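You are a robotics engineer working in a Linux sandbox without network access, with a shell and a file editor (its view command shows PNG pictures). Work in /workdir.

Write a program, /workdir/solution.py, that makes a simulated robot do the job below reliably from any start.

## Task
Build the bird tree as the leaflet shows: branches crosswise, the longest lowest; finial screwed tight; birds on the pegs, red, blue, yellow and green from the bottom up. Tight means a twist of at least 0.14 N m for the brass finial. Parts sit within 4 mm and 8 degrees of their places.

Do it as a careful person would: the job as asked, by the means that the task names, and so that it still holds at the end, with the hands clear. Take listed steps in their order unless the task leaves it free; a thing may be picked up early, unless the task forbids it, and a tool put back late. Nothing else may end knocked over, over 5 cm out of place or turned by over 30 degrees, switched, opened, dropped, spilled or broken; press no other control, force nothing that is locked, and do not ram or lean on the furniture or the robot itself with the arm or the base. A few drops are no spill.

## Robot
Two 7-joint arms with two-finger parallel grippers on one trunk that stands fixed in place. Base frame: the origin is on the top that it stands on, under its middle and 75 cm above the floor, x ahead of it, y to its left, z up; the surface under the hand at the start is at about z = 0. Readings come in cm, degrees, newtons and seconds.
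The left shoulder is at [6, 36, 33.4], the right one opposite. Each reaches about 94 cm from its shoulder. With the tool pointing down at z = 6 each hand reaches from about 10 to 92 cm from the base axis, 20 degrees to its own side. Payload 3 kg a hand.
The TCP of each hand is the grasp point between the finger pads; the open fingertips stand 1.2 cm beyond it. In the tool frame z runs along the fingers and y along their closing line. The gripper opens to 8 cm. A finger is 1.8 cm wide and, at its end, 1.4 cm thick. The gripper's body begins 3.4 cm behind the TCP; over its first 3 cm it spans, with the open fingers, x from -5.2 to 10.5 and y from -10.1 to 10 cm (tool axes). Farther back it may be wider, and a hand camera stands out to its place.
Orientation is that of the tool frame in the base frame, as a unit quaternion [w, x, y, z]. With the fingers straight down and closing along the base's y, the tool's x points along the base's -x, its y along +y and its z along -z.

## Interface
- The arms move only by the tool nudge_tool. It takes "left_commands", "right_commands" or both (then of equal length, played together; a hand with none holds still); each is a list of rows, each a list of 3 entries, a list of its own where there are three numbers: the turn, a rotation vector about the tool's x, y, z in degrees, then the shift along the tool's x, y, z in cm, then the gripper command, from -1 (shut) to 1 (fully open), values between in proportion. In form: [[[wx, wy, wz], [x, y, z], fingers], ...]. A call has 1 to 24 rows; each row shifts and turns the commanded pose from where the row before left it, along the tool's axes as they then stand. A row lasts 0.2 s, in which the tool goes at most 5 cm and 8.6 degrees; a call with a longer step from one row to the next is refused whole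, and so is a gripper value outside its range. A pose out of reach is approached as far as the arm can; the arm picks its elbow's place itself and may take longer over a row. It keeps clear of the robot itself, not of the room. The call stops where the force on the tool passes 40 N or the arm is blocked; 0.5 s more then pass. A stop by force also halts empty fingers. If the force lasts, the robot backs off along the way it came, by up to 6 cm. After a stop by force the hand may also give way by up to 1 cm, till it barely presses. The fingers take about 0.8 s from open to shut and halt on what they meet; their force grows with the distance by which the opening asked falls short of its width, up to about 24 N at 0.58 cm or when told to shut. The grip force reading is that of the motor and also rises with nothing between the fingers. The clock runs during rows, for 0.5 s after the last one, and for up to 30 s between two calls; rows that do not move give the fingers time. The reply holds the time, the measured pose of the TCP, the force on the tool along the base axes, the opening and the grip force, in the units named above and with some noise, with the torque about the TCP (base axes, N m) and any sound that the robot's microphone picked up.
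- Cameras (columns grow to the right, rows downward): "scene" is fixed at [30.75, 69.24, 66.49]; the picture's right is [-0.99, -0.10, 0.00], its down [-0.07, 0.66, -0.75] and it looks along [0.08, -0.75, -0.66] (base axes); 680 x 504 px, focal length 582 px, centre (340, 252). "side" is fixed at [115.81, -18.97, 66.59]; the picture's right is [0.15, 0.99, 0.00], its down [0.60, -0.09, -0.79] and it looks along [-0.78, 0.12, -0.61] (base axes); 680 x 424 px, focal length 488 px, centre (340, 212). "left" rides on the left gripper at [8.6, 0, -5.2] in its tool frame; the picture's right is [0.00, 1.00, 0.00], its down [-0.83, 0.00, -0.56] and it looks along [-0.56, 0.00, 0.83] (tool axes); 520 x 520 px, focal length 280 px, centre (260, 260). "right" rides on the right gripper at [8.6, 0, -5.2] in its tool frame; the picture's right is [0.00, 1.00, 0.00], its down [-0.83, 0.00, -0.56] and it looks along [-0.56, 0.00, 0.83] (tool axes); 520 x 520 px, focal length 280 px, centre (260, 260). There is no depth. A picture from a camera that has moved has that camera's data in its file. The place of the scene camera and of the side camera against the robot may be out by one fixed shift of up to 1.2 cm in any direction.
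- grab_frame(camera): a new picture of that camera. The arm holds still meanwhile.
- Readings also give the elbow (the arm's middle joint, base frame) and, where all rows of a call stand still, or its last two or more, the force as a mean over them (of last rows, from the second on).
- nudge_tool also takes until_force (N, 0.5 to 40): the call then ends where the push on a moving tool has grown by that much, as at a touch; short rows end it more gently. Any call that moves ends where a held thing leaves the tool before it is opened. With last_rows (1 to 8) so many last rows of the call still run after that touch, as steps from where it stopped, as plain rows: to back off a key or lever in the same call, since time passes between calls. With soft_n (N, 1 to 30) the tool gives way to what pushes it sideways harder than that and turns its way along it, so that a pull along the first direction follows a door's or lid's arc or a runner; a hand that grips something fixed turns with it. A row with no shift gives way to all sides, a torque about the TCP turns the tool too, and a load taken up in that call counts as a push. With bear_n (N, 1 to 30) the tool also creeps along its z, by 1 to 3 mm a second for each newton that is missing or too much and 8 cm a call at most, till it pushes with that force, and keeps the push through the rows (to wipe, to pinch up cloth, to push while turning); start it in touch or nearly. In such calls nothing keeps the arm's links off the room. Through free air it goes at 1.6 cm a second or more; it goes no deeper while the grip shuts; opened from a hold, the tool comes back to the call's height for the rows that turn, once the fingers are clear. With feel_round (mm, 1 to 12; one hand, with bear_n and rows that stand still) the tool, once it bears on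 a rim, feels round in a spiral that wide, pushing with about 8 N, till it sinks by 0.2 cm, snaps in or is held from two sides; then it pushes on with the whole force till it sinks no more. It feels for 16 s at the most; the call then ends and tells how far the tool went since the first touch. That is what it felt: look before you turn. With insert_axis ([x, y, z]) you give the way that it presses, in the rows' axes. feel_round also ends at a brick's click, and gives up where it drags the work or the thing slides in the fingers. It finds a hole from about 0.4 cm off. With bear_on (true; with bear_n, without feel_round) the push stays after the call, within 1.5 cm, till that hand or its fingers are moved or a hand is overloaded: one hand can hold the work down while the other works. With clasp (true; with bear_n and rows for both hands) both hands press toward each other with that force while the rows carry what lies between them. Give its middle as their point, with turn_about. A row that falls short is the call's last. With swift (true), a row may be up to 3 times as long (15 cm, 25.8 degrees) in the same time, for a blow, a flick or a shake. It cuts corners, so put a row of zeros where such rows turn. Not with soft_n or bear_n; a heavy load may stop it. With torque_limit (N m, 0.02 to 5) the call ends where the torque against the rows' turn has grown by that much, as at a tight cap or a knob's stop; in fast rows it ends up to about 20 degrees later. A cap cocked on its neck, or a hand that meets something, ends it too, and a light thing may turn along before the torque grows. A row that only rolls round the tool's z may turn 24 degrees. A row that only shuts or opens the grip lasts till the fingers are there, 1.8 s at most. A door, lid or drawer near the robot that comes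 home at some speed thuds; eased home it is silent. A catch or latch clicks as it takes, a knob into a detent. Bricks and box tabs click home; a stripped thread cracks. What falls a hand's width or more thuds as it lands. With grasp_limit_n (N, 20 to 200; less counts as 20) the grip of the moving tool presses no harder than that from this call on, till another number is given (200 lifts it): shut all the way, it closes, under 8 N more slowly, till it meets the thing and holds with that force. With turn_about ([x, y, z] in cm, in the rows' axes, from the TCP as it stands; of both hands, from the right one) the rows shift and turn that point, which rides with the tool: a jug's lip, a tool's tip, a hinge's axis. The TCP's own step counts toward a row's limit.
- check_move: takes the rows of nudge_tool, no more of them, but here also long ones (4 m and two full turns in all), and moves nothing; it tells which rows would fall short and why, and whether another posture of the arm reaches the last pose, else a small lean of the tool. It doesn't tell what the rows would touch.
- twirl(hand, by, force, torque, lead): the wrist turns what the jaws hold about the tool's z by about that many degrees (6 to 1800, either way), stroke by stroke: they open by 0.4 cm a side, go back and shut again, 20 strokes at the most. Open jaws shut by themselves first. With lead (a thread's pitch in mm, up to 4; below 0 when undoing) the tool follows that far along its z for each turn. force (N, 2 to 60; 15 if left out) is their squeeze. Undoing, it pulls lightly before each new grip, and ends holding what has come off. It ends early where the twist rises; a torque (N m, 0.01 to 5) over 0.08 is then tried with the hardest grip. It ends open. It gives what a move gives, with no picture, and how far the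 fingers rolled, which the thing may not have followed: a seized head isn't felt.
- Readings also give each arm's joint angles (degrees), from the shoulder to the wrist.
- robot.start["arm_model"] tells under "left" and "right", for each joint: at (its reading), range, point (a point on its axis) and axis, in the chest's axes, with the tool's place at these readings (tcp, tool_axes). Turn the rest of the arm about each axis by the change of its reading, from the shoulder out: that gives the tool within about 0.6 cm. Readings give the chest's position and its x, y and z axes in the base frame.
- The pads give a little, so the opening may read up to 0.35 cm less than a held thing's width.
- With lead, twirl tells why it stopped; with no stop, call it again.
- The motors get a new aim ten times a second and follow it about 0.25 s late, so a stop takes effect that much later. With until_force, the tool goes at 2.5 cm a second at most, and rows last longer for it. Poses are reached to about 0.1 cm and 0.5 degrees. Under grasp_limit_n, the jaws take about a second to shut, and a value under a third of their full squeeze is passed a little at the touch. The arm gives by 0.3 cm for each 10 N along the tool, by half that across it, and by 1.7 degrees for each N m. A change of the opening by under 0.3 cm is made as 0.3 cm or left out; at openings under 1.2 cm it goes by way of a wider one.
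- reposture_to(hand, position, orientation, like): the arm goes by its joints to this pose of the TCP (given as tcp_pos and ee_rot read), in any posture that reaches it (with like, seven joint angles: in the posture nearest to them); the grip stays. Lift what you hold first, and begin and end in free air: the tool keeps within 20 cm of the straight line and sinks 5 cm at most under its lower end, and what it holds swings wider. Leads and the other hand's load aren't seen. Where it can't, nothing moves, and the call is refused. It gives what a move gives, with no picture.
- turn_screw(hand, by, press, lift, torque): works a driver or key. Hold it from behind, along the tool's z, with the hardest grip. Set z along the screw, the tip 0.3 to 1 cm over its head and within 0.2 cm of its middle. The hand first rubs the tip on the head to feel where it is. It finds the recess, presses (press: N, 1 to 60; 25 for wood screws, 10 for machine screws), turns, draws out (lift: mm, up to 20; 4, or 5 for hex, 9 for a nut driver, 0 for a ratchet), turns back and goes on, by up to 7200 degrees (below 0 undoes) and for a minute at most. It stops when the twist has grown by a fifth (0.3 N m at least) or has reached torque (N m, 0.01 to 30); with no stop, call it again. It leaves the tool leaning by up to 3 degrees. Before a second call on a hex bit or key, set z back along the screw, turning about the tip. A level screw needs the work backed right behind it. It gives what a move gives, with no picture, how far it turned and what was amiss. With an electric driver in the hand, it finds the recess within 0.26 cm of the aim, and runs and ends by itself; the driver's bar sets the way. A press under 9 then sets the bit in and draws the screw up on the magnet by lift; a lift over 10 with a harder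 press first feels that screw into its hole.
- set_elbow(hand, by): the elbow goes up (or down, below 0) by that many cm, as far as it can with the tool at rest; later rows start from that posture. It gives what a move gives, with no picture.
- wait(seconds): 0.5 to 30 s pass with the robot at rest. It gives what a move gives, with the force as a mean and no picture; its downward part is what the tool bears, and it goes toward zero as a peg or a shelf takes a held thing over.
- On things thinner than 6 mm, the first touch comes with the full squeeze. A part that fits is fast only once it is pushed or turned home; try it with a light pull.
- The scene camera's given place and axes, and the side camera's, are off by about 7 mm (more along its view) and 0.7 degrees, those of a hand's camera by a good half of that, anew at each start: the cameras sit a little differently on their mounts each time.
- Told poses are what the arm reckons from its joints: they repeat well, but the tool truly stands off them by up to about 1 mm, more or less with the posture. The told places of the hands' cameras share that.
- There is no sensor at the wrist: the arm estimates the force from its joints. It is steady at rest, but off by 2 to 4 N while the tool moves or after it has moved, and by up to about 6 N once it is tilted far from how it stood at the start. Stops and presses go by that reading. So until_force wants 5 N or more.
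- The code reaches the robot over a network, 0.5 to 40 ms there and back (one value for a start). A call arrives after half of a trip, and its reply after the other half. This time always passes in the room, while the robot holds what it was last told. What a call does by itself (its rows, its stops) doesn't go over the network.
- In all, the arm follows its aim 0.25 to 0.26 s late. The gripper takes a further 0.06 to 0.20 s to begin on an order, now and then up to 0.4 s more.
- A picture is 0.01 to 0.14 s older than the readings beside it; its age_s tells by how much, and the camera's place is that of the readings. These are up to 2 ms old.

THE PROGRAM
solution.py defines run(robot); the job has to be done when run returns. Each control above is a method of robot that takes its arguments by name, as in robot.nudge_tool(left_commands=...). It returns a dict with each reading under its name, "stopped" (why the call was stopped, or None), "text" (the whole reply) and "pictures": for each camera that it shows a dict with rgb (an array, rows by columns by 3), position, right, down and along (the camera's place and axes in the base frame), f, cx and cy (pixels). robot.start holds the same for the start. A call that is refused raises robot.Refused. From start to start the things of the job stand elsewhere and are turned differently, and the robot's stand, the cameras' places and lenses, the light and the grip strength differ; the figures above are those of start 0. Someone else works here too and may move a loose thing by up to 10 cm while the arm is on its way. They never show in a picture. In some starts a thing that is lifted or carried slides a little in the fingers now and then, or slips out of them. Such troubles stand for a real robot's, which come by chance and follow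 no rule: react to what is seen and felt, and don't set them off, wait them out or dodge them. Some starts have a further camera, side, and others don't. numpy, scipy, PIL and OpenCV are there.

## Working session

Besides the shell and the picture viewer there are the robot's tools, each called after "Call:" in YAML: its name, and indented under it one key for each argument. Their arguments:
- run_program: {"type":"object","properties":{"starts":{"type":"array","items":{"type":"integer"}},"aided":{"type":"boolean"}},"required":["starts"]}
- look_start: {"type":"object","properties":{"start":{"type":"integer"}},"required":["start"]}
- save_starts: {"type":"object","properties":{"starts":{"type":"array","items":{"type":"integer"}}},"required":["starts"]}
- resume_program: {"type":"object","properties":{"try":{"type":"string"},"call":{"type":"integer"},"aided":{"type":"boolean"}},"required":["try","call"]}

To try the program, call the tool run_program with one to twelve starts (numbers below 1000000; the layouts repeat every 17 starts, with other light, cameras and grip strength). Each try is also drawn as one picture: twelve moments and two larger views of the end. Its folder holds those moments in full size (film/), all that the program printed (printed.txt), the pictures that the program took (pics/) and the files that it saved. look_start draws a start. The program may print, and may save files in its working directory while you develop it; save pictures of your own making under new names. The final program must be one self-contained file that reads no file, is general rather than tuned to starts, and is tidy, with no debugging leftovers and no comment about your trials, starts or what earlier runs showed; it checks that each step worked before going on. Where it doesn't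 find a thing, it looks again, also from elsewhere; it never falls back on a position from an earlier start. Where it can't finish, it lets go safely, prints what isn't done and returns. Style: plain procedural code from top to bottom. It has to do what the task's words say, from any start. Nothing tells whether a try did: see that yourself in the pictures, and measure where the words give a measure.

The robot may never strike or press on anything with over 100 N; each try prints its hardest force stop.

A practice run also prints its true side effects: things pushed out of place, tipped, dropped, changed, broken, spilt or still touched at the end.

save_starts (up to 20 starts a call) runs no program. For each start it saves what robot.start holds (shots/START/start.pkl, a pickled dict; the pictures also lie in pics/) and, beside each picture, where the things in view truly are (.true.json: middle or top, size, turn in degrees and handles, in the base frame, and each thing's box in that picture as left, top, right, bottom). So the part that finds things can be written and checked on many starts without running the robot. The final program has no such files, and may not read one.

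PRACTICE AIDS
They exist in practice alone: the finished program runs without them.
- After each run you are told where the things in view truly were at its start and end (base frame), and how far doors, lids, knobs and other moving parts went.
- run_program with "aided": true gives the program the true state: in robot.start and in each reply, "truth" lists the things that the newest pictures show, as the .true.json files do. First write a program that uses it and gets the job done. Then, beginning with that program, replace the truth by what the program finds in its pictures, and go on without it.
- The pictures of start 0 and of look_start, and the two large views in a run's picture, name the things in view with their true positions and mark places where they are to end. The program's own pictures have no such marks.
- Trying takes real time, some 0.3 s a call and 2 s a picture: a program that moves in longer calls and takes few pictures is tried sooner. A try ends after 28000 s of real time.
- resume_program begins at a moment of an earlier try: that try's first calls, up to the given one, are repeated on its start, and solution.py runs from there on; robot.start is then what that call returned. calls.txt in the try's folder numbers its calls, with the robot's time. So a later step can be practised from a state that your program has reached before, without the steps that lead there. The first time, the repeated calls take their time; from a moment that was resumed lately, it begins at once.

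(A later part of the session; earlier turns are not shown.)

```bash
cd /workdir; cat src/i_act.py
```

```text
# ---------------------------------------------------------------- keeping track of the parts

GOOD_MATCH, FAIR_MATCH, POOR_MATCH = 0.68, 0.55, 0.42


def shows(part, pose, view):
    """Whether a picture has a clear sight of a part's middle."""
    middle = centre_of(part.shape, pose)[None]
    seen = apply(inv(eye_of(view)), middle)
    hidden = any(crossing(seen, np.zeros(3), box_planes(box))[1][0] for box in covers_for(part, pose)(view))
    return not hidden and pick_pixels(view.free, project(view, middle))[0]


def lose(part, place):
    part.hand, part.pose, part.built, part.last_place = None, None, False, place


def refit(part, views):
    """Fits a loose part anew to close pictures; it counts as lost if it is not there any more."""
    place, heading = centre_of(part.shape, part.pose), long_axis(part, part.pose)[0]
    fit = settled(part, part.pose, views)
    for enough, lifted in ((GOOD_MATCH, False), (FAIR_MATCH + 0.05, True)):
        if fit[1] < enough:
            fit = max(fit, fit_at(part, place, heading, views, lifted), key=lambda fit: fit[1])
    part.pose = fit[0]
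    if fit[1] < FAIR_MATCH:
        lose(part, place)


def notice_changes(place, views):
    """Fits those loose parts near a place anew that the pictures do not show just where they were."""
    for part in job.parts:
        pose = part.pose
        if pose is not None and not part.built and norm((centre_of(part.shape, pose) - place)[:2]) < 16:
            clear = [view for view in views if shows(part, pose, view)]
            cover = colour_cover(part.shape.pieces[:1], pose[None], clear, part.kind)[0]
            if len(clear) > 1 and cover < 0.7:
                refit(part, clear)
                if part.pose is None and cover > 0.25:
                    part.pose = pose


def search(part):
    """Looks for a lost part: first where it was last, then all over the table, then from in between."""
    around = floor_grid(np.array([-6.0, 6]), np.array([-6.0, 6]), 0).reshape(-1, 3) + part.last_place * (1, 1, 0)
    views = []
    for spots in (list(around), table_spots((-9, 11), (-36, -18, 0, 18, 36)),
                  table_spots((-20, 1, 18), (-48, -27, -9, 9, 27, 48))):
        views += views_of_table(spots, 28)
        notice_changes(part.last_place, views[:len(around)])
        find_parts(views, FAIR_MATCH, lifts=(0, 1.2))
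        if part.pose is not None:
            return
    raise Failure("the %s was not found" % part.name)


def is_held(part):
    return job.now[part.hand + "_width"] > 0.6 * part.width


def check_hold(part):
    if not is_held(part):
        lose(part, tool_pose(part.hand)[:3, 3])
        raise Setback("it slipped out of the fingers")


def fit_held(part, start, views, spread):
    """A held part's pose in the hand, fitted from a guess on, with its match and how swollen it looks."""
    covers = covers_for(part, views[0].tool @ start)
    pivot = shift(*centre_of(part.shape, start) * (part.shape.outline[0] == 0))

    def posed(numbers):
        return pivot @ nudge(numbers[:6] * spread[:6]) @ inv(pivot) @ start

    def swelling(numbers):
        return (part.swelling or 0) + numbers[6] * spread[6]

    def placing(numbers, view):
        return inv(eye_of(view)) @ view.tool @ posed(numbers) @ swell(part.shape, swelling(numbers))

    numbers, quality, _ = fit_edges(part.shape, placing, 7, views, part.kind, covers)
    return posed(numbers), quality, swelling(numbers)


def fit_in_hand(part, views):
    """Fits a held part to its hand's pictures; it stays near where it was unless it has plainly slid or turned."""
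    check_hold(part)
    swelling = 1.0 if part.swelling is None else 0.3
    narrow, wide = (0.07, 0.05, 0.07, 1.2, 1.5, 2, swelling), (0.4, 0.08, 0.4, 3, 8, 5, 0.3)
    pose, quality, swelling = fit_held(part, part.in_hand, views, narrow)
    pivot, down = shift(*centre_of(part.shape, pose) * (part.shape.outline[0] == 0)), -views[0].tool[2, :3] * (1, 0, 1)
    starts = [pose, moved(pose, down), *(pivot @ turn("y", angle) @ inv(pivot) @ pose for angle in (-14, 14))]
    other = max((fit_held(part, start, views, wide) for start in starts), key=lambda fit: fit[1])[0]
    other, better, _ = fit_held(part, other, views, (0.2, 0.05, 0.2, 1.2, 3, 2, 0.3))
    if better > quality + 0.06:
        pose, quality = other, better
    elif part.swelling is None:
        part.swelling = swelling
    if part.kind == "stem":
        pose = pose @ turn("z", (heading_of(pose[1]) + 45) % 90 - 45)  # The flat pads square it up.
    part.in_hand = pose
    return quality


def fit_mate(part, views):
    """Fits the thing that a part is to go on to the pictures of the hand that brings it."""
    mate = mate_of(part)
    tilt = 3.0 if sum(other.built for other in job.parts if other.kind == part.kind) == 1 else 1.0
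    spread = {None: (0.1, 0.1, 0.05, 0, 0, 0.3), "stem": (0.15, 0.15, 0.07, 0.8, 0.8, 2),
              "branch": (0.15, 0.15, 0.12, 0.5, tilt, 2.5)}
    pose, quality = fit_pose(mate.shape, mate.seat, views, spread[mate.kind], mate.kind, covers_for(mate, mate.seat))
    if quality > POOR_MATCH:
        mate.pose = pose
    return quality


# ---------------------------------------------------------------- taking hold and letting go

PAD_GIVE = 0.12


def move(hand, goal, pace=4.0):
    stopped = slide(hand, goal, pace)
    if stopped:
        raise Setback(stopped)


def feel_to(hand, goal, pace, force):
    """Moves toward a pose till something is touched; tells how far short of it that was."""
    stopped = slide(hand, goal, pace, until_force=force)
    if stopped and "left the tool" in stopped:
        raise Setback(stopped)
    return norm(goal[:3, 3] - tool_pose(hand)[:3, 3]) if stopped else 0.0


def withdraw(hand, distance):
    """Takes hand and arm away from what they are close to: upward or backward, or aside if that is much freer."""
    job.moving, tool = hand, job.aim[hand]
    ways = [up * np.array([0, 0, 1]) - (1 - up) * tool[:3, 2] for up in (1, 0.5, 0)]
    ways += [(job.site @ turn("z", angle))[:3, 0] + (0, 0, rise) for angle in range(0, 360, 45) for rise in (0, 0.5, 2)]
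    paths = np.array([[moved(tool, way / norm(way) * distance * k / 6) for k in range(1, 7)] for way in ways])
    cost = np.exp(-4 * room_around(hand, paths.reshape(-1, 4, 4))).reshape(len(ways), -1).sum(1)
    cost[3:] = 2 * cost[3:] + 0.01
    move(hand, paths[cost.argmin(), -1], 1.5)


def views_beside(hand, tool, back):
    """Pictures from either side, some way behind a pose that the tool is to reach."""
    park(HANDS[hand == "left"])
    steps, cloud, boxes = sidesteps(back), carried_cloud(hand), obstacles(hand)
    for side, more in product((0, 1), (1.5, 2.1)):
        wider = list(steps)
        wider[side] = sidesteps(back)[side] * np.array([1, more, 1])
        roomy = not job.due.cramped and least_gap(tool[None] @ shift(*wider[side]), cloud, boxes)[0] > 0.9
        if roomy and np.isfinite(best_postures(hand, tool[None], 0.3, wider)[1][0]):
            steps = wider
    go_to(hand, tool, steps)
    first = look(hand)
    move(hand, tool @ shift(*steps[1]))
    return [first, look(hand)]


def widest_opening(hand, part, tool, width):
    """How far the jaws can open round a part without touching anything else."""
    more = np.array([0, 0.3, 0.6, 0.9, 1.2])
    room = room_for(hand, part, np.array([tool] * len(more)), width + more, [(0, 0, 0), (0, 0, -2), (0, 0, -4)])
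    return width + JAW_ROOM + more[room > 0.7 * min(room[0], 0.4)].max(initial=0)


def pick_up(part):
    """Chooses a grasp, looks at the part from just behind it, takes it and lifts it."""
    hand, grasp = choose_grasp(part, HANDS)
    if hand is None:
        job.failed = []
        lose(part, centre_of(part.shape, part.pose))
        raise Setback("there is no room to take it")
    tool = part.pose @ grasp.taken
    set_opening(hand, widest_opening(hand, part, tool, grasp.width))
    views = views_beside(hand, tool, LOOK_BACK)
    refit(part, views)
    notice_changes(tool[:3, 3], views)
    find_parts(views, GOOD_MATCH)
    if part.pose is None:
        raise Setback("it is not where it was")
    _, grasp = choose_grasp(part, [hand], like=tool)
    if grasp is None:
        raise Setback("it lies otherwise than it did")
    tool = part.pose @ grasp.taken
    opening = widest_opening(hand, part, tool, grasp.width)
    if abs(opening - job.now[hand + "_width"]) > 0.25:
        set_opening(hand, opening)
    move(hand, tool @ shift(z=1 - LOOK_BACK))
    if feel_to(hand, tool, 0.5, 7) > 0.35:
        raise Setback("the hand met something on its way")
    reached = tool_pose(hand)
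    width = set_opening(hand, 0) + PAD_GIVE
    if abs(width - grasp.width) > min(0.35, 0.55 * grasp.width):
        set_opening(hand, opening)
        raise Setback("the jaws closed to %.1f cm instead of %.1f cm" % (width, grasp.width))
    part.hand, part.width, part.in_hand = hand, grasp.width, inv(grasp.held)
    part.swelling, part.misses, part.cramped = None, 0, False
    part.in_hand[[0, 2], 3] += (inv(reached) @ tool)[[0, 2], 3]
    withdraw(hand, 3)
    fit_in_hand(part, [look(hand)])


def let_go(part, back):
    """Opens the jaws and backs off."""
    hand, tool = part.hand, job.aim[part.hand]
    set_opening(hand, widest_opening(hand, part, tool, part.width))
    part.hand, part.pose = None, tool @ part.in_hand
    move(hand, tool @ shift(z=-back), 1.0)


def is_upturned(part):
    """Whether a branch is held from below."""
    return part.kind == "branch" and part.in_hand[2, 2] > 0.5


def hand_over(part):
    """Passes an upturned branch to the other hand, which takes it from the side of its pegs."""
    giver, taker = part.hand, HANDS[part.hand == "left"]
    giving, end, hold = choose_meeting(part)
    set_opening(taker, 4.5)
    go_to(taker, giving @ part.in_hand @ hold, [(0, 0, -APART), (0, 0, 0)])
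    travel(giver, giving, end)
    fit_in_hand(part, [look(giver)])
    taking = giving @ part.in_hand @ hold
    move(taker, taking @ shift(z=-4))
    if feel_to(taker, taking, 0.5, 7) > 0.35 or abs(set_opening(taker, 0) + PAD_GIVE - 1.8) > 0.35:
        set_opening(taker, 4.5)
        move(taker, taking @ shift(z=-APART))
        raise Setback("the other hand did not get hold of it")
    set_opening(giver, 4.5)
    part.hand, part.width, part.in_hand, part.swelling = taker, 1.8, inv(hold), None
    move(giver, giving @ shift(z=-APART), 2)
    park(giver)
    fit_in_hand(part, [look(taker)])


def put_down(part):
    """Puts a held part on a free spot of the board, upright if the grasp allows."""
    hand, (tool, upright) = part.hand, choose_stopover(part)
    if tool is None:
        raise Setback("there is no room to put it down")
    go_to(hand, tool, [(0, 0, -4)])
    move(hand, tool @ shift(z=-1.5))
    check_hold(part)
    feel_to(hand, tool, 0.25, 5)
    let_go(part, LOOK_BACK)
    if upright:
        part.pose = shift(*part.pose[:2, 3], BOARD_TOP) @ turn("z", heading_of(part.pose[:, 0]))


# ---------------------------------------------------------------- putting a part in its place

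THREAD_PITCH, TIGHT_TWIST, LEAST_TURNS = 1.0, 0.2, 4.5


def choose_seat(part, like=None):
    """The best seat for a held part and the height above it to let go at, or None. With like, one near that seat."""
    poses, entry = seats(part)
    cost, drop = (values[0] for values in mount_costs(part.hand, part, inv(part.in_hand)[None], np.array([part.width])))
    if like is not None:
        at_hand = can_slide_to(part.hand, raised(poses @ inv(part.in_hand), poses[0], entry))
        cost[~(at_hand & resembles(like, poses, 2))] = np.inf
    return (poses[cost.argmin()], drop[cost.argmin()]) if np.isfinite(cost.min()) else (None, None)


def height_above(part, seat, axis):
    return ((tool_pose(part.hand) @ part.in_hand - seat)[:3, 3]) @ axis[:3, 2]


def has_turned(part, view):
    """Whether a held part has plainly given way in the fingers; only then is its new place noted."""
    before = part.in_hand
    quality = fit_in_hand(part, [view])
    twist = rotation_between(before, part.in_hand)[:2 if part.kind in ROUND_KINDS else 3]
    slid = norm(centre_of(part.shape, part.in_hand) - centre_of(part.shape, before))
    if quality > 0.45 and (norm(twist) > 9 or slid > 0.55):
        return True
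    part.in_hand = before
    return False


def branch_sag(bird, seat, view):
    """How far a lowered bird has pushed its branch down, which it does when it misses the peg."""
    branch = mate_of(bird)
    perch, covers = inv(branch.pose) @ seat, covers_for(branch, branch.pose)
    level = fit_pose(branch.shape, branch.pose, [view], (0.05, 0.05, 0.03, 0.3, 3, 0.7), "branch", covers)
    tipped = branch.pose @ turn("y", np.degrees(PEG_HEIGHT / perch[0, 3]))
    pushed = fit_pose(branch.shape, tipped, [view], (0.05, 0.05, 0.03, 0.3, 0.7, 0.7), "branch", covers)
    pose = pushed[0] if pushed[1] > max(level[1] + 0.06, POOR_MATCH) else level[0]
    return (seat - pose @ perch)[2, 3]


def trial_seats(part, seat):
    """A seat, then ever farther places on a spiral round it.

    For the close-fitting stem the spiral is finer and drawn out along the fingers, and it is also turned a little.
    A bird gets one trial for each look, since a miss shifts its branch.
    """
    if part.kind == "stem":
        spacing, count, twist = (0.07, 0.036, 0), 36, 1.3
    else:
        spacing, count, twist = (0.09, 0.09, 0), 1 if part.kind in BIRD_COLOURS else 12, 0
    axes = turn("z", heading_of((seat @ inv(part.in_hand))[:, 2]))[:3, :3]
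    offsets = [axes @ (turn("z", 137.5 * k)[:3, 0] * spacing) * np.sqrt(k) for k in range(count)]
    return [moved(seat, offset) @ turn("z", twist * ((k + 1) % 3 - 1)) for k, offset in enumerate(offsets)]


def thread_on(part, seat, drop):
    """Lowers a held part onto its mate, and tries again close by when it meets a rim."""
    hand, (poses, entry) = part.hand, seats(part)
    axis = poses[0]
    engaged = entry - {"stem": 0.6, "spacer": 1.3, "branch": 1.3, "finial": -0.1}.get(part.kind, 0.5)
    for trial in trial_seats(part, seat):
        aim = trial @ inv(part.in_hand)
        move(hand, raised(aim, axis, entry + 0.4), 1.0)
        feel_to(hand, raised(aim, axis, max(drop, engaged - 0.5, 0.05)), 0.15, 5)
        if height_above(part, seat, axis) < engaged:
            view = look(hand)
            if has_turned(part, view):
                break
            if part.kind not in BIRD_COLOURS or branch_sag(part, seat, view) < 0.6 + 0.1 * part.misses:
                if drop < engaged - 0.5:
                    feel_to(hand, raised(aim, axis, drop), 0.3, 8)
                return
        move(hand, raised(aim, axis, entry + 0.4), 1.0)
    move(hand, raised(aim, axis, entry + HOVER), 1.0)
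    part.misses += 1
    raise Setback("it would not go on")


def twirl(hand, by, **options):
    """Turns the finial along its thread; tells how far, and why that ended early, if so."""
    reply = call("twirl", hand=hand, by=by, force=20, lead=np.sign(by) * THREAD_PITCH, **options)
    job.aim[hand], job.grip[hand] = tool_pose(hand), job.now[hand + "_width"] / 4 - 1
    return reply.get("fingers rolled", 0), reply["stopped"] or ""


def screw_tight(part):
    """Turns the finial till it is tight after enough turns.

    Where it binds early it is backed off and started again. Jaws that slide off it take it once more, a little deeper.
    """
    hand, tool, turned, slid_off = part.hand, job.aim[part.hand], 0, False
    for _ in range(9):
        rolled, stopped = twirl(hand, 720, torque=TIGHT_TWIST)
        turned += rolled
        if job.now[hand + "_width"] < part.width - 0.4:
            set_opening(hand, part.width + 1.2)
            if slid_off:
                lose(part, tool[:3, 3])
                raise Setback("it slipped out of the fingers")
            feel_to(hand, tool @ shift(z=0.4), 0.3, 5)
            slid_off = True
        elif "rose to the torque" in stopped and turned > 360 * LEAST_TURNS:
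            return
        elif stopped and rolled < 45:
            twirl(hand, -min(turned + 90, 1800))
            turned = 0
    let_go(part, AIM_BACK)
    raise Failure("the finial does not screw down tight")


def is_seated(part, views):
    """Whether some pictures show a part on its seat."""
    fit_mate(part, views)
    seat = mate_of(part).pose @ inv(mate_of(part).seat) @ part.seat
    spread = (0.15, 0.15, 0.25, 2, 2, 0 if part.kind in ROUND_KINDS else 4)
    pose, quality = fit_pose(part.shape, seat, views, spread, part.kind, covers_for(part, seat))
    off = norm(centre_of(part.shape, pose) - centre_of(part.shape, seat))
    return quality > POOR_MATCH and off < 0.45 and norm(rotation_between(seat, pose)[:2]) < 8


def confirm(part, hand):
    """Looks at a part's seat from one side after another till it is seen there."""
    part.pose, part.built = part.seat, True
    middle, headings = centre_of(part.shape, part.seat), range(0, 360, 30)
    poses = np.vstack([view_poses(middle, 20, headings, (-60, -45)), view_poses(middle, 27, headings, (-50, -25))])
    extra, views = np.repeat([0.0, 3.0], len(poses) // 2), []
    for hand in [hand] * 4 + [HANDS[hand == "left"]] * 3:
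        view = look_from(hand, poses, extra)
        if view is not None:
            views.append(view)
            extra += np.where(norm(rotation_between(view.tool, poses), axis=1) < 40, np.inf, 0)
            if len(views) > 1 and is_seated(part, views[-2:]):
                return
    lose(part, part.seat[:3, 3])
    raise Setback("it is not seen in its place")


def mount(part):
    """Puts a held part in its place; false if it is not held in a way that allows that."""
    hand = part.hand
    seat, drop = choose_seat(part)
    if seat is None or part.misses > 1:
        return False
    poses, entry = seats(part)
    views = views_beside(hand, raised(seat @ inv(part.in_hand), poses[0], entry + HOVER), AIM_BACK)
    fit_in_hand(part, views)
    fit_mate(part, views)
    seat, drop = choose_seat(part, like=seat)
    if seat is None:
        raise Setback("it cannot go on as it is held")
    hover = raised(seat @ inv(part.in_hand), poses[0], entry + HOVER)
    move(hand, hover @ shift(z=-AIM_BACK))
    move(hand, hover, 1.5)
    try:
        thread_on(part, seat, -0.3 if part.kind == "stem" else drop)
    except Setback:
        if part.hand is None or is_held(part) or part.kind == "finial":
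            raise
    if part.kind == "finial":
        screw_tight(part)
    if part.kind in ("stem", *ROUND_KINDS):
        seat = seats(part)[0][0]
    part.seat = mate_of(part).seat @ inv(mate_of(part).pose) @ seat
    try:
        let_go(part, AIM_BACK)
    except Setback:
        part.pose = part.seat
        withdraw(hand, AIM_BACK)
    confirm(part, hand)
    return True


# ---------------------------------------------------------------- the job

def held_part():
    return next((part for part in job.parts if part.hand is not None), None)


def recover(part):
    """After a setback: notes a lost part and takes the hand out of any tight spot."""
    hand = job.moving
    try:
        if held_part() is not None:
            check_hold(held_part())
    except Setback:
        set_opening(hand, 4)
    if part.pose is not None and job.tried:
        job.failed.append(job.tried)
    if room_around(hand, job.aim[hand][None])[0] < 1.8:
        withdraw(hand, 4)


def install(part):
    """Works on a part till it is seen in its place."""
    job.due, job.worked_out, job.failed, troubled = part, {}, [], False
    for _ in range(22):
        try:
            if troubled:
                recover(part)
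            troubled = False
            if held_part() is None:
                if part.pose is None:
                    search(part)
                pick_up(next_to_take(part))
            if is_upturned(held_part()):
                hand_over(held_part())
            elif part.hand is not None and mount(part):
                return
            put_down(held_part())
        except Setback as trouble:
            print("%s: %s" % (part.name, trouble))
            troubled = True
    raise Failure("the %s could not be put on" % part.name)


def prepare():
    views = get_bearings()
    job.parts = kit()
    find_parts(views, 0.5)
    job.unseen = []


def take_awkward_first(part):
    """Of the loose parts that are just like one, lets the one that leans most be the next."""
    alike = [other for other in job.parts if other.kind == part.kind and other.shape is part.shape and not other.built]
    other = max(alike, key=lambda other: -1 if other.pose is None else lean_of(other.pose) // 15)
    part.pose, other.pose = other.pose, part.pose


def look_over():
    """Looks at every bird again; one that has come off no longer counts as built."""
    for part in job.parts:
        if part.kind in BIRD_COLOURS:
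            try:
                confirm(part, job.moving)
            except Setback as trouble:
                print("%s: %s" % (part.name, trouble))


def build():
    for _ in range(3):
        for part in job.parts:
            if not part.built:
                take_awkward_first(part)
                install(part)
        look_over()
        if all(part.built for part in job.parts):
            return


def clear_away(hand):
    """Sets down what a hand still holds, if need be right below it, and takes the arm to its rest."""
    for part in [part for part in job.parts if part.hand == hand]:
        try:
            put_down(part)
        except Setback:
            slide(hand, shift(z=-job.aim[hand][2, 3]) @ job.aim[hand], 0.5, until_force=5)
            set_opening(hand, part.width + 1.5)
            part.hand, part.pose = None, job.aim[hand] @ part.in_hand
            withdraw(hand, LOOK_BACK)
    park(hand)


def run(robot):
    wake_up(robot)
    try:
        prepare()
        build()
    except (Setback, Failure) as trouble:
        print("Giving up: %s." % trouble)
    for hand in sorted(HANDS, key=lambda hand: hand != job.moving):
        try:
            clear_away(hand)
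        except Setback as trouble:
            print("The %s arm stays where it is: %s." % (hand, trouble))
    missing = [part.name for part in job.parts if not part.built] if job.parts else ["the whole tree"]
    print("Not done: %s." % ", ".join(missing) if missing else "The bird tree is built.")
```

```bash
cd /workdir; cat src/d_see.py src/e_fit.py
```

```text
# ---------------------------------------------------------------- pictures

# Hue from and to, saturation from and to, least brightness.
COLOURS = {"red": (-12, 11, 0.5, 1, 35), "blue": (200, 228, 0.36, 1, 25), "yellow": (35, 60, 0.5, 1, 35),
           "green": (95, 145, 0.26, 1, 20), "finial": (34, 60, 0.33, 1, 25), "spacer": (22, 40, 0.16, 0.52, 62),
           "stem": (23, 37, 0.36, 0.7, 62), "branch": (-35, 24, 0.1, 0.62, 25)}


def as_view(camera, picture):
    """A picture with its camera's told pose; that of a hand's camera is corrected by job.lens."""
    told = shift(*picture["position"])
    left, _, right = np.linalg.svd(np.stack([picture["right"], picture["down"], picture["along"]], 1))
    told[:3, :3] = left @ right
    rgb = cv2.GaussianBlur(np.asarray(picture["rgb"], np.float32), (0, 0), 0.7)
    view = SimpleNamespace(camera=camera, told=told, focal=picture["f"], rgb=rgb, kinds={},
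                           centre=np.array([picture["cx"], picture["cy"]]) - 0.5, free=np.ones(rgb.shape[:2], bool))
    if camera in HANDS:
        view.tool = told @ inv(CAMERA_MOUNT)
        view.tool[:3, 3] = job.now[camera + "_tcp_pos"]
        view.told, view.opening = view.tool @ CAMERA_MOUNT, job.now[camera + "_width"]
        mask_gripper(view)
    return view


def look(camera):
    return as_view(camera, call("grab_frame", camera=camera)["pictures"][camera])


def eye_of(view):
    return view.told @ job.lens.get(view.camera, np.eye(4))


def project(view, points, eye=None):
    local = apply(inv(eye_of(view) if eye is None else eye), points)
    return local[..., :2] / np.maximum(local[..., 2:], 0.5) * view.focal + view.centre


def pick_pixels(image, pixels, outside=0):
    """The image's values at the nearest pixels."""
    column, row = np.moveaxis(np.rint(pixels).astype(int), -1, 0)
    inside = (column >= 0) & (column < image.shape[1]) & (row >= 0) & (row < image.shape[0])
    values = image[np.where(inside, row, 0), np.where(inside, column, 0)]
    values[~inside] = outside
    return values


def paint_hull(mask, pixels):
    hull = cv2.convexHull(np.rint(np.clip(pixels, -3000, 3000) * 8).astype(np.int32))
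    cv2.fillConvexPoly(mask, hull, 1, shift=3)


def mask_gripper(view):
    """Leaves out the pixels of a hand's picture that its own fingers and body cover."""
    mask = np.zeros(view.rgb.shape[:2], np.uint8)
    for box in finger_boxes(view.opening + 0.1) + [block((-2, -10, -5), (2, 10, -3.5))]:
        paint_hull(mask, project(view, apply(view.tool, skin(box, 30))))
    view.free = cv2.dilate(mask, np.ones((7, 7), np.uint8)) == 0


def floor_grid(xs, ys, z):
    return np.stack(np.broadcast_arrays(xs[:, None], ys[None, :], z), -1).astype(float)


def board_colour(view):
    """Where a picture has the board's greyish teal, judged against the picture's own whites."""
    rgb = cv2.GaussianBlur(view.rgb, (0, 0), 1.5) + 4
    light = rgb.mean(2)
    whites = rgb[(light > np.percentile(light, 75)) & (rgb.max(2) < 252)]
    red, green, blue = np.moveaxis(np.log(rgb / np.median(whites / whites[:, 1:2], 0)), -1, 0)
    return (red - green < -0.05) & (red - green > -0.3) & (np.abs(blue - green - 0.03) < 0.12)


def locate_board(views):
    """The rough pose of the board's middle on the table, x away from the robot, and how well it matches."""
    xs, ys = np.arange(-10.0, 110), np.arange(-90.0, 90)
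    grid = floor_grid(xs, ys, BOARD_TOP)
    teal = np.any([pick_pixels(board_colour(view) & view.free, project(view, grid)) for view in views], 0)
    offsets = floor_grid(np.arange(-50.0, 51), np.arange(-50.0, 51), 0)
    best = (-np.inf, None)
    for heading in np.arange(-90, 90, 1.5):
        x, y, _ = np.moveaxis(np.abs(apply(turn("z", -heading), offsets)), -1, 0)
        face = (x < BOARD_HALF[0] - 0.85) & (y < BOARD_HALF[1] - 0.85) & (np.maximum(x, y) > BASE_HALF + 1)
        weights = np.where(face, 1.0, -1.0 * ((x < BOARD_HALF[0] + 4) & (y < BOARD_HALF[1] + 4))) / face.sum()
        match = cv2.filter2D(teal.astype(np.float32), -1, weights.astype(np.float32), borderType=cv2.BORDER_CONSTANT)
        i, j = np.unravel_index(match.argmax(), match.shape)
        if match[i, j] > best[0]:
            away = np.cos(np.radians(heading - heading_of((xs[i], ys[j])))) > 0
            best = (match[i, j], shift(xs[i], ys[j]) @ turn("z", heading if away else heading + 180))
    return best[1], best[0]


def balance_colours(hand, views):
    """Notes the colour cast of a hand's camera, as it shows on the board."""
    grid = apply(job.site, floor_grid(np.arange(-12.0, 12), np.arange(-42.0, 42), BOARD_TOP))
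    colours = np.vstack([pick_pixels(view.rgb, project(view, grid))[pick_pixels(view.free, project(view, grid))]
                         for view in views]) + 1
    job.cast[hand] = (np.median(colours / colours[:, 1:2], 0) / (0.89, 1, 1.02)).astype(np.float32)


def kind_mask(view, kind):
    """Where a picture has the colour of a kind of part."""
    if not view.kinds:
        hue, strength, light = np.moveaxis(cv2.cvtColor(view.rgb / job.cast[view.camera], cv2.COLOR_RGB2HSV), -1, 0)
        hue = (hue + 60) % 360 - 60
        view.kinds = {name: (hue > first) & (hue < last) & (strength > pale) & (strength < vivid) & (light > dark)
                      for name, (first, last, pale, vivid, dark) in COLOURS.items()}
        holes = ndimage.label(~view.kinds["spacer"])[0]
        view.kinds["spacer"] |= np.bincount(holes.ravel())[holes] < 2500
    return view.kinds[kind]


# ---------------------------------------------------------------- fitting a shape to pictures

CHROMA = (2.0 * np.eye(3) - 0.45).astype(np.float32)


def box_planes(box):
    frame, half, rounding = box
    normals = np.vstack([frame[:3, :3].T, -frame[:3, :3].T])
    return np.column_stack([normals, -normals @ frame[:3, 3] - np.tile(half + 0.8 * rounding, 2)])


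def crossing(points, eye, planes):
    """Whether the sight lines through some points meet a convex piece, and whether in front of them."""
    depth = points @ planes[:, :3].T + planes[:, 3]
    rate = (eye - points) @ planes[:, :3].T
    along = -depth / np.where(np.abs(rate) < 1e-9, 1e-9, rate)
    enter, leave = np.where(rate < 0, along, -np.inf).max(1), np.where(rate >= 0, along, np.inf).min(1)
    meets = (enter < leave) & (enter < 1)
    return meets, meets & (leave > 0.002)


def through_bore(shape, eye):
    """Which edge points an eye, in the shape's frame, sees through the other end of its bore."""
    point = shape.point
    along = (2 * (shape.middle[2] - point[:, 2]) / (eye[2] - point[:, 2] + 1e-9))[:, None]
    return norm((point + along * (eye - point))[:, :2], axis=1) < shape.bore - 0.08


def visible_edges(shape, view, seen, covers):
    """The shape's edge points that show when it has the pose seen in the camera's frame.

    Gives them with their outward directions in the picture, the pixels of edge that each
    stands for, and whether each lies on the outline.
    """
    eye = inv(seen)[:3, 3]
    front, other_front = ((facing * (eye - shape.point)).sum(1) > 0 for facing in (shape.facing, shape.other_facing))
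    far_rim = (shape.piece < 0) & ~front & through_bore(shape, eye)
    index = np.flatnonzero((front != other_front) | (shape.crease & front) | far_rim)
    point, outline = shape.point[index], (front != other_front)[index]
    pixel = project(view, point, inv(seen))
    run = project(view, point + 0.1 * shape.run[index], inv(seen)) - pixel
    normal = run[:, ::-1] * (1, -1) / (norm(run, axis=1, keepdims=True) + 1e-9)
    outward = shape.facing[index] + shape.other_facing[index]
    normal *= np.where(((project(view, point + 0.01 * outward, inv(seen)) - pixel) * normal).sum(1) < 0, -1, 1)[:, None]
    shows = (apply(seen, point)[:, 2] > 2) & pick_pixels(view.free, pixel)
    for piece, planes in enumerate(shape.planes):
        meets, hides = crossing(point, eye, planes)
        shows &= ~hides | (shape.piece[index] == piece) | far_rim[index]
        outline &= ~meets | (shape.piece[index] == piece)
    for box in covers:
        shows &= ~crossing(apply(seen, point), np.zeros(3), box_planes(box))[1]
    weight = np.minimum(10 * norm(run, axis=1), 8) * shape.stress[index]
    return point[shows], normal[shows], weight[shows], outline[shows]


def edge_peaks(view, pixel, normal, outline, reach, kind):
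    """Along each line, where the picture's four likeliest edges lie, and how likely each is."""
    offsets = np.arange(-reach - 3, reach + 3.1, 0.5)
    lines = (pixel[:, None] + offsets[:, None] * normal[:, None]).astype(np.float32)
    colour = cv2.remap(view.rgb, lines, None, cv2.INTER_CUBIC, borderMode=cv2.BORDER_REPLICATE)
    slope = norm((colour[:, 2:] - colour[:, :-2]) @ CHROMA, axis=2) / (colour.mean((1, 2))[:, None] + 30)
    before, peak, after = slope[:, 4:-6], slope[:, 5:-5], slope[:, 6:-4]
    score = peak ** 2 / (peak ** 2 + 0.06 ** 2) * ((peak > before) & (peak >= after))
    place = offsets[6:-6] + 0.25 * (before - after) / np.minimum(before - 2 * peak + after, -1e-6)
    if kind is not None:
        own = cv2.remap(kind_mask(view, kind).astype(np.float32), lines, None, cv2.INTER_LINEAR)
        inside, outside = (own[:, :-12] + own[:, 2:-10]) / 2, (own[:, 12:] + own[:, 10:-2]) / 2
        score *= np.where(outline[:, None], (0.55 + 0.45 * inside) * (1 - 0.4 * outside), 1)
    best = np.argsort(-score, 1)[:, :4]
    return np.take_along_axis(place, best, 1), np.take_along_axis(score, best, 1)


def measure_edges(shape, placing, guess, views, kind, covers, reach):
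    """For all edge points in all views: the edges found, their scores and weights, and how they move with the guess."""
    found = []
    for view in views:
        seen = placing(guess, view)
        point, normal, weight, outline = visible_edges(shape, view, seen, covers(view))
        if len(point) > 3:
            pixel = project(view, point, inv(seen))
            nudged = np.array([placing(guess + step, view) for step in 0.01 * np.eye(len(guess))])
            motion = ((project(view, point, inv(nudged)) - pixel) * normal).sum(2).T / 0.01
            span = np.clip(reach * np.percentile(norm(motion, axis=1), 80), 3, 40).round()
            found.append((*edge_peaks(view, pixel, normal, outline, span, kind), weight, motion))
    return [np.concatenate(column) for column in zip(*found)]


def search_edges(place, score, weight, motion, scale):
    """The change of the guess that brings the most edge points onto edges, by ever narrower random trials."""
    random = np.random.default_rng(0)
    some = random.choice(len(weight), 250, p=weight / weight.sum())
    place, score, motion = (values[some].astype(np.float32) for values in (place, score, motion))
    mean, spread = np.zeros(motion.shape[1]), scale ** 2 * np.eye(motion.shape[1])
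    for _ in range(6):
        trials = random.multivariate_normal(mean, spread, 400).astype(np.float32)
        trials[0] = mean
        offsets = trials @ motion.T
        width = np.maximum(0.35 * offsets.std(0), 0.9)[:, None]
        match = (score / (1 + ((offsets[..., None] - place) / width) ** 2)).max(2).mean(1)
        best = trials[np.argsort(0.002 * (trials ** 2).sum(1) - match)[:30]]
        mean, spread = best.mean(0), 1.3 * np.cov(best.T) + 1e-6 * np.eye(len(mean))
    return mean


def fit_edges(shape, placing, count, views, kind=None, covers=lambda view: ()):
    """Finds count numbers, each about 0 +- 1, for which placing(numbers, view) lays the shape on the picture's edges.

    Gives them, the share of the edges that match, and how many pixels of edge there were to match.
    """
    guess, quality, amount = np.zeros(count), 0.0, 0.0
    for reach, searching in ((2.5, True), (0.8, True), (0.2, False)):
        found = measure_edges(shape, placing, guess, views, kind, covers, reach)
        if not found:
            return guess, 0.0, 0.0
        place, score, weight, motion = found
        change = search_edges(*found, reach / 2.5) if searching else np.zeros(count)
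        for width in (2.0, 1.5, 1.0, 1.0, 0.8, 0.8):
            miss = place - (motion @ change)[:, None]
            match = score * np.exp(-0.5 * (miss / width) ** 2)
            miss, match = np.take_along_axis(miss, match.argmax(1)[:, None], 1)[:, 0], match.max(1)
            weighted = motion.T * (weight * match / 4)
            change += np.linalg.solve(weighted @ motion + np.eye(count), weighted @ miss - guess - change)
        guess, quality, amount = guess + change, weight @ match / weight.sum(), weight.sum()
    return guess, quality, amount


def nudge(numbers):
    return shift(*numbers[:3]) @ spin(numbers[3:])


def calibrate(hand, views):
    """Finds the base, and with it how the hand's camera really sits on its mount; tells how well they match."""
    shape, quality = base_shape(), 0.0
    for site_spread, lens_spread in (((1.2, 1.2, 0.1, 0, 0, 1.5), (0, 0, 0, 0, 0, 0)),
                                     ((0.3, 0.3, 0.1, 0.2, 0.2, 0.5), (0.4, 0.4, 0.5, 0.5, 0.5, 0.5)),
                                     ((0.3, 0.3, 0.1, 0.2, 0.2, 0.5), (0.3, 0.3, 0.3, 0.4, 0.4, 0.4))):
        def placing(numbers, view):
            return inv(eye_of(view) @ nudge(numbers[6:] * lens_spread)) @ job.site @ nudge(numbers[:6] * site_spread)

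        numbers, quality, _ = fit_edges(shape, placing, 12, views)
        job.lens[hand] = job.lens[hand] @ nudge(numbers[6:] * lens_spread)
        site = job.site @ nudge(numbers[:6] * site_spread)
        job.site = shift(*apply(site, np.array([[0, 0, BASE_TOP]]))[0, :2]) @ turn("z", heading_of(site[:, 0]))
    for view in views:
        mask_gripper(view)
    return quality


def covers_for(part, pose):
    """The things that may hide a part at a pose, as a function that gives them in a view's camera frame."""
    others = [other for other in job.parts if other is not part]
    size = norm(part.shape.corners - part.shape.middle, axis=1).max()
    known = {}

    def covers(view):
        if id(view) not in known:
            boxes = furniture(job.site)[:2] * (part.kind is not None) + job.leaflet
            for other in others:
                if other.hand == view.camera:
                    boxes += part_boxes(other, view.tool @ other.in_hand)
                elif other.hand is None and other.pose is not None:
                    boxes += part_boxes(other, other.pose)
            sight, back = np.linspace(eye_of(view)[:3, 3], centre_of(part.shape, pose), 16), inv(eye_of(view))
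            near = [box for box in boxes if gaps(sight, [box]).min() < size + 0.7]
            known[id(view)] = [(back @ frame, half - 0.06, rounding) for frame, half, rounding in near]
        return known[id(view)]

    return covers


def centre_of(shape, pose):
    return apply(pose, shape.middle[None])[..., 0, :]


def swell(shape, amount):
    """Lets a shape seem a little larger or smaller than it is, so that blur is not taken for distance."""
    scale = 1 + amount * (0.003 if shape.outline[0] else 0.02)
    return shift(*shape.middle) @ np.diag([scale, scale, scale, 1]) @ shift(*-shape.middle)


def fit_pose(shape, pose, views, spread, kind, covers):
    """Fits a shape that may be off a pose by a spread: along its own x, y, z, and in turns about its middle."""
    def posed(numbers):
        return pose @ shift(*shape.middle) @ nudge(numbers[:6] * spread) @ shift(*-shape.middle)

    def placing(numbers, view):
        return inv(eye_of(view)) @ posed(numbers) @ swell(shape, numbers[6])

    numbers, quality, amount = fit_edges(shape, placing, 7, views, kind, covers)
    return posed(numbers), quality * min(1.0, amount / 120)


def edge_match(shape, pose, views, kind, covers):
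    """The share of a shape's edges that lie near edges of the pictures, with no fitting."""
    matched, amount = 0.0, 1.0
    for view in views:
        seen = inv(eye_of(view)) @ pose
        point, normal, weight, outline = visible_edges(shape, view, seen, covers(view))
        if len(point):
            width = max(1.2, 0.12 * view.focal / norm(seen[:3, 3]))
            place, score = edge_peaks(view, project(view, point, inv(seen)), normal, outline, round(2 * width), kind)
            matched += weight @ (score * np.exp(-0.5 * (place / width) ** 2)).max(1)
            amount += weight.sum()
    return matched / amount
```

```bash
cd /workdir; cat src/f_survey.py src/g_find.py
```

```text
# ---------------------------------------------------------------- looking around

def view_poses(target, distance, headings, tilts):
    """Tool poses that show a point in the clear part of the hand's picture."""
    spot = CAMERA_MOUNT[:3, 3] + distance * turn("y", -20)[:3, 2]
    return np.array([shift(*target) @ pointing(*way) @ shift(*-spot) for way in product(headings, tilts)])


def open_poses(hand, poses):
    """The postures for some poses and their costs, infinite where the hand has no room."""
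    postures, cost = best_postures(hand, poses)
    cost[least_gap(poses, carried_cloud(hand), obstacles(hand)) < 2] = np.inf
    return postures, cost


def look_from(hand, poses, extra_cost=0):
    """A picture from the easiest of some poses, or None if none can be reached."""
    park(HANDS[hand == "left"])
    postures, cost = open_poses(hand, poses)
    cost += extra_cost
    for k in np.argsort(cost)[:4]:
        if np.isfinite(cost[k]):
            try:
                travel(hand, poses[k], postures[k])
                return look(hand)
            except Setback:
                continue
    return None


def views_of_base(hand):
    """Pictures of the base with the hand turned in as many different ways as come easily."""
    poses = view_poses(job.site[:3, 3] + (0, 0, BASE_TOP), 22, range(0, 360, 30), (-55, -20, 18))
    park(HANDS[hand == "left"])
    postures, cost = open_poses(hand, poses)
    chosen = [cost.argmin()]
    for _ in range(7):
        apart = np.min([norm(rotation_between(poses[k], poses), axis=1) for k in chosen], 0)
        chosen.append((apart - 20 * cost).argmax())
    views = []
    while chosen:
        k = min(chosen, key=lambda k: np.abs(postures[k] - posture(hand)).max())
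        chosen.remove(k)
        views.append(look_from(hand, poses[k:k + 1]))
    return [view for view in views if view is not None]


def handiest(point):
    """The hands in the order of how easily they get above a point."""
    return sorted(HANDS, key=lambda hand: abs(norm(point[:2] - (6, 36 if hand == "left" else -36)) - 50))


def views_of_table(spots, distance):
    """Pictures looking down on some points of the table."""
    views = []
    for spot in sorted(spots, key=lambda spot: handiest(spot)[0]):
        poses = view_poses(spot, distance, range(0, 360, 30), (-20, -32, -8))
        for hand in handiest(spot):
            view = look_from(hand, poses, np.tile((0, 0.5, 0.5), 12))
            if view is not None:
                views.append(view)
                break
    return views


def table_spots(xs, ys):
    return list(apply(job.site, floor_grid(np.array(xs), np.array(ys), 0).reshape(-1, 3)))


def find_base():
    """Finds the board, then the base on it, and calibrates the hands' cameras there; gives far and close pictures."""
    overview = [as_view(camera, picture) for camera, picture in job.robot.start["pictures"].items()]
    for attempt in range(3):
        job.site, match = locate_board(overview)
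        found, leaning = bool(match > 0.5), job.site @ shift(-14.5) @ turn("y", -30)
        job.unseen = [block((-25, -50, -5), (25, 50, 5), job.site), block((-10, -37, 0), (0, 23, 31), leaning)] * found
        for hand in HANDS:
            park(hand)
        overview = [look(camera) for camera in job.robot.start["pictures"] if camera in HANDS or attempt or not found]
        if found or attempt:
            close = {}
            for hand in HANDS:
                job.lens[hand], close[hand] = np.eye(4), views_of_base(hand)
                if calibrate(hand, close[hand]) < 0.5:
                    break
                balance_colours(hand, close[hand])
            else:
                return [view for view in overview if view.camera in HANDS], close["left"] + close["right"]
            overview += sum(close.values(), [])
    raise Setback("the base was not found")


def get_bearings():
    """Finds the base and the leaflet; gives pictures of the whole table."""
    overview, close = find_base()
    table = views_of_table(table_spots((-9, 11), (-36, -18, 0, 18, 36)), 28)
    for hand in HANDS:
        calibrate(hand, [view for view in close + table + overview if view.camera == hand])
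    locate_leaflet(table + overview)
    job.ground += furniture(job.site)
    job.base = SimpleNamespace(kind=None, shape=base_shape(), pose=job.site, seat=job.site)
    return table + close
# ---------------------------------------------------------------- finding the parts

GRID_STEP = 0.4


def ground_height(points):
    """The height of the table, the board or the base under some points."""
    x, y, _ = np.moveaxis(np.abs(apply(inv(job.site), points)), -1, 0)
    on_board = (x < BOARD_HALF[0]) & (y < BOARD_HALF[1])
    return np.where(np.maximum(x, y) < BASE_HALF, BASE_TOP, BOARD_TOP * on_board)


def locate_leaflet(views):
    """Finds the leaning leaflet by the lines that frame its pictures, and notes it as an obstacle."""
    across, up = np.linspace(-20, 20, 40), np.linspace(1.5, 28.5, 24)
    lines = [(0, y, z) for y in across for z in (0.8, 9.7, 18.5, 27.2)]
    lines += [(0, y, z) for y in (-20.2, -10.1, 0, 10.1, 20.2) for z in up if z < 27 and (z > 9.7 or y < -10 or y > 20)]
    lines = apply(turn("y", -30), np.array(lines))
    ink = []
    for view in views:
        grey = view.rgb.mean(2)
        paper = cv2.morphologyEx(grey, cv2.MORPH_CLOSE, np.ones((7, 7), np.uint8))
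        ink.append(np.clip((paper - grey) / 15, 0, 1) * (paper > np.percentile(grey, 65)) * view.free)
    best = np.array([-17.5, -7.0, 0.0])
    for blur, reach, steps in ((2.5, (5, 13, 7), (21, 41, 11)), (1.0, (0.6, 0.8, 1.2), (9, 9, 9))):
        trials = np.array(list(product(*(np.linspace(b - r, b + r, n) for b, r, n in zip(best, reach, steps)))))
        frames = np.array([job.site @ shift(x, y) @ turn("z", heading) for x, y, heading in trials])
        points = apply(frames, lines)
        match = sum(pick_pixels(cv2.GaussianBlur(marks.astype(np.float32), (0, 0), blur), project(view, points)).mean(1)
                    for view, marks in zip(views, ink))
        best, frame = trials[match.argmax()], frames[match.argmax()]
    job.leaflet = [block((-3, -21.4, -1), (0.3, 21.4, 30.5), frame @ turn("y", -30))]


def top_view(views, kind, lift):
    """A grid over the table, and how much of a kind's colour the views see there on parts lifted off the ground.

    Known parts are left out, but not wholly if a lifted part may lie across them.
    """
    grid = apply(job.site, floor_grid(np.arange(-40, 22, GRID_STEP), np.arange(-60, 59, GRID_STEP), 0))
    grid[..., 2] = ground_height(grid) + {"branch": 0.7, "stem": 1.2}.get(kind, 1.4) + lift
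    seen, coloured = np.zeros((2, *grid.shape[:2]))
    for view in views:
        hidden = np.zeros(view.free.shape, np.uint8)
        for part in job.parts:
            if part.pose is not None and part.hand is None:
                for piece in part.shape.pieces[:3]:
                    paint_hull(hidden, project(view, apply(part.pose, piece)))
        trust = view.free * np.where(hidden, 0.04 * (lift > 0), 1)
        pixels = project(view, grid)
        weight = pick_pixels(trust, pixels) * (25 / norm(grid - eye_of(view)[:3, 3], axis=2)) ** 3
        seen += weight
        coloured += weight * pick_pixels(kind_mask(view, kind), pixels)
    return grid, (coloured / (seen + 0.15)).astype(np.float32)


def likely_places(grid, colour, outline, count):
    """The vacant places and headings where a patch of colour best matches a part's outline, a bar with round ends."""
    half, radius = outline
    ticks = GRID_STEP * np.arange(-int((half + radius + 2) / GRID_STEP), int((half + radius + 2) / GRID_STEP) + 1)
    headings = np.arange(0, 180, 4) if half else [0]
    matches = []
    for heading in headings:
        along, across, _ = np.moveaxis(np.abs(apply(turn("z", -heading), floor_grid(ticks, ticks, 0))), -1, 0)
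        beyond = np.hypot(np.maximum(along - half, 0), across) - radius
        inside, around = beyond < 0, (beyond > 0.5) & (beyond < 1.6)
        zones = [inside, inside & (along >= half - 1), around, around & (along >= half) & (across < radius)]
        weights = sum(sign * zone / zone.sum() for sign, zone in zip((0.5, 0.5, -0.5, -0.5), zones))
        matches.append(cv2.filter2D(colour, -1, weights.astype(np.float32)))
    match, best = np.max(matches, 0), np.argmax(matches, 0)
    places = []
    while len(places) < count and match.max() > 0.17:
        peak = np.unravel_index(match.argmax(), match.shape)
        if not is_taken(grid[peak]):
            places.append((grid[peak], headings[best[peak]] + heading_of(job.site[:, 0])))
        match[norm((grid - grid[peak])[..., :2], axis=2) < 2.2 + half / 4] = 0
    return places


def attitudes(kind, heading, slopes):
    """The ways in which a part of a kind may stand, and those in which it may lie or lean; a long one may slope."""
    lines = [turn("z", heading) @ turn("y", -slope) for slope in slopes]
    if kind == "stem":
        return [line @ turn("y", 90) for line in lines], [line @ turn("y", -90) for line in lines]
    if kind == "branch":
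        return lines, [line @ turn("x", roll) for line in lines for roll in (-25, 25, -55, 55, -90, 90, -149, 149, 180)]
    rolls = range(0, 360, 30) if kind in BIRD_COLOURS else [0]
    leans = {"spacer": (25, 60, 90), "finial": (30, 90, 120)}.get(kind, (30, 97))
    lying = [turn("z", toward) @ turn("y", lean) @ turn("z", roll)
             for lean, toward, roll in product(leans, range(0, 360, 24), rolls)]
    return [turn("z", roll) for roll in rolls], lying


def colour_cover(pieces, poses, views, kind):
    """For each pose, the share of some pieces' outer points that the views see in a kind's colour."""
    points = np.vstack([piece.mean(0) + 0.8 * (piece[::len(piece) // 12 + 1] - piece.mean(0)) for piece in pieces])
    seen, coloured = np.zeros((2, len(poses)))
    for view in views:
        pixels = project(view, apply(poses, points))
        free = pick_pixels(view.free, pixels)
        seen += free.sum(1)
        coloured += (free & pick_pixels(kind_mask(view, kind), pixels)).sum(1)
    return coloured / (seen + 1)


def silhouette_match(shape, pose, views, kind):
    """How well the shape's silhouette and the patch of its colour there overlap, from 0 to 1."""
    shared, either = 0.0, 1.0
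    for view in views:
        pieces = [project(view, apply(pose, piece)) for piece in shape.pieces]
        band = int(0.6 * view.focal / norm(centre_of(shape, pose) - eye_of(view)[:3, 3])) + 1
        left, top = np.maximum(np.vstack(pieces).min(0).astype(int) - band, 0)
        right, bottom = np.maximum(np.vstack(pieces).max(0).astype(int) + band, 0)
        free, coloured = (image[top:bottom, left:right] for image in (view.free, kind_mask(view, kind)))
        if free.size:
            inside = np.zeros(free.shape, np.uint8)
            for piece in pieces:
                paint_hull(inside, piece - (left, top))
            near = cv2.dilate(inside, np.ones((2 * band + 1, 2 * band + 1), np.uint8)) > 0
            shared += (free & coloured & (inside > 0)).sum()
            either += (free & near & (coloured | (inside > 0))).sum()
    return shared / either


def settled(part, pose, views):
    """A loose part's pose, fitted from a guess on, and its match. A round part gets its y axis level."""
    shape, covers = part.shape, covers_for(part, pose)
    upright = lean_of(pose) < 0.1 and not shape.outline[0]
    if shape.outline[0]:
        spread = (0.25, 0.25, 0.3, 2.5, 2.5, 2)
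    else:
        spread = (0.2, 0.2, 0.1, 0, 0, 9) if upright else (0.2, 0.2, 0.2, 9, 9, 9)
    pose, quality = fit_pose(shape, pose, views, spread, part.kind, covers)
    if part.kind == "spacer" and lean_of(pose) > 90:
        pose = pose @ shift(z=SPACER_HEIGHT) @ turn("x", 180)
    if part.kind in ROUND_KINDS:
        pose = shift(*pose[:3, 3]) @ turn("z", 0 if upright else heading_of(pose[:, 2])) @ turn("y", lean_of(pose))
    quality = np.sqrt(quality * silhouette_match(shape, pose, views, part.kind))
    if part.kind == "stem":
        quality *= 0.85 + 0.25 * colour_cover(shape.pieces[1:], pose[None], views, "finial")[0]
    elif not upright and lean_of(pose) > (100 if part.kind == "branch" else 0):
        quality *= 0.95
    height = clearance(shape, pose)
    if abs(height) > 0.3 and not shape.outline[0]:
        quality *= 0.93
    return moved(pose, (0, 0, -height if abs(height) < 0.3 else 0)), quality


def best_views(place, views):
    """The nearest views that show a place clearly."""
    around = place + 1.5 * np.array(list(product((-1, 1), (-1, 1), [0])))
    views = [view for view in views if pick_pixels(view.free, project(view, around)).mean() > 0.7]
    views.sort(key=lambda view: norm(eye_of(view)[:3, 3] - place))
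    reach = [norm(eye_of(view)[:3, 3] - place) for view in views]
    return [view for k, view in enumerate(views[:3]) if k < 2 or reach[k] < 1.5 * reach[0]]


def clearance(shape, poses):
    """How high a shape floats above the ground in some poses."""
    corners = apply(poses, shape.corners[::len(shape.corners) // 150 + 1])
    return (corners[..., 2] - ground_height(corners)).min(-1)


def grounded(shape, centres, turns, lifts):
    """The poses of a shape that is turned in some ways, some lifts off the ground, its middle over some points."""
    poses = np.array([shift(*centre) @ np.array(turns) @ shift(*-shape.middle) for centre in centres])
    poses[..., 2, 3] -= clearance(shape, poses)
    return np.concatenate([shift(z=lift) @ poses for lift in lifts])


def long_axis(part, pose):
    """The heading and the slope of a long part."""
    axis = pose[:3, 2 if part.kind == "stem" else 0]
    return heading_of(axis), np.degrees(np.arcsin(axis[2]))


def fit_at(part, place, heading, views, lifted=False):
    """The best fit of a part at a place and its match, tried from the attitudes that suit its colour, then its edges.

    A lifted part may lie on other things.
    """
    shape, views = part.shape, best_views(place, views)
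    if len(views) < 2:
        return None, 0.0
    steps = np.array(list(product((0, -0.35, 0.35), (0, -0.35, 0.35), [0])))
    lifts = (0, 0.5, 1, 1.7) if lifted else (0.7, 0) if part.kind == "stem" else [0]
    fits, tries = [], 2 + lifted
    for group in attitudes(part.kind, heading, np.arange(-18, 19, 4.5) if lifted else [0]):
        poses = grounded(shape, place + steps, group, lifts)
        cover = np.array([colour_cover(shape.pieces[:3], some, views, part.kind) for some in poses])
        poses = poses[cover.argmax(0), np.arange(len(group))][np.argsort(-cover.max(0))[:20]]
        poses = sorted(poses, key=lambda pose: -silhouette_match(shape, pose, views, part.kind))
        fits += [settled(part, pose, views) for pose in poses[:tries]]
    pose = max(fits, key=lambda fit: fit[1])[0]
    heading, slope = long_axis(part, pose)
    standing, lying = attitudes(part.kind, heading, [slope])
    lifts = [max(clearance(shape, pose), 0) if lifted or part.kind == "stem" else 0]
    if part.kind in BIRD_COLOURS:
        poses = [*grounded(shape, [centre_of(shape, pose)], standing, lifts)[0],
                 *(pose @ turn("z", roll) for roll in range(15, 360, 15))]
    else:
        poses = grounded(shape, [centre_of(shape, pose)], standing + lying, lifts)[0]
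    covers = covers_for(part, pose)
    poses = sorted(poses, key=lambda pose: -edge_match(shape, pose, views, part.kind, covers))
    return max(fits + [settled(part, pose, views) for pose in poses[:tries]], key=lambda fit: fit[1])


def find_parts(views, least, lifts=(0,)):
    """Gives a pose to each lost part that the views show; the best matches take their places first."""
    while True:
        lost, fits = [part for part in job.parts if part.pose is None], []
        groups = {}
        for part in lost:
            groups.setdefault((part.kind, id(part.shape)), []).append(part)
        for alike, lift in product(groups.values(), lifts):
            part, count = alike[0], len(alike) + 2 + 3 * (len(lost) < 4 and not lift)
            for place, heading in likely_places(*top_view(views, part.kind, lift), part.shape.outline, count):
                fits.append((*fit_at(part, place, heading, views, lift > 0), alike))
        for pose, quality, alike in sorted(fits, key=lambda fit: -fit[1]):
            free = [part for part in alike if part.pose is None]
            if free and quality > least and not is_taken(centre_of(free[0].shape, pose)):
                free[0].pose = pose
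        if all(part.pose is None for part in lost):
            return


def is_taken(place):
    known = [part for part in job.parts if part.pose is not None and part.hand is None]
    return any(gaps(place[None], part_boxes(part, part.pose))[0] < 0.1 for part in known)
```

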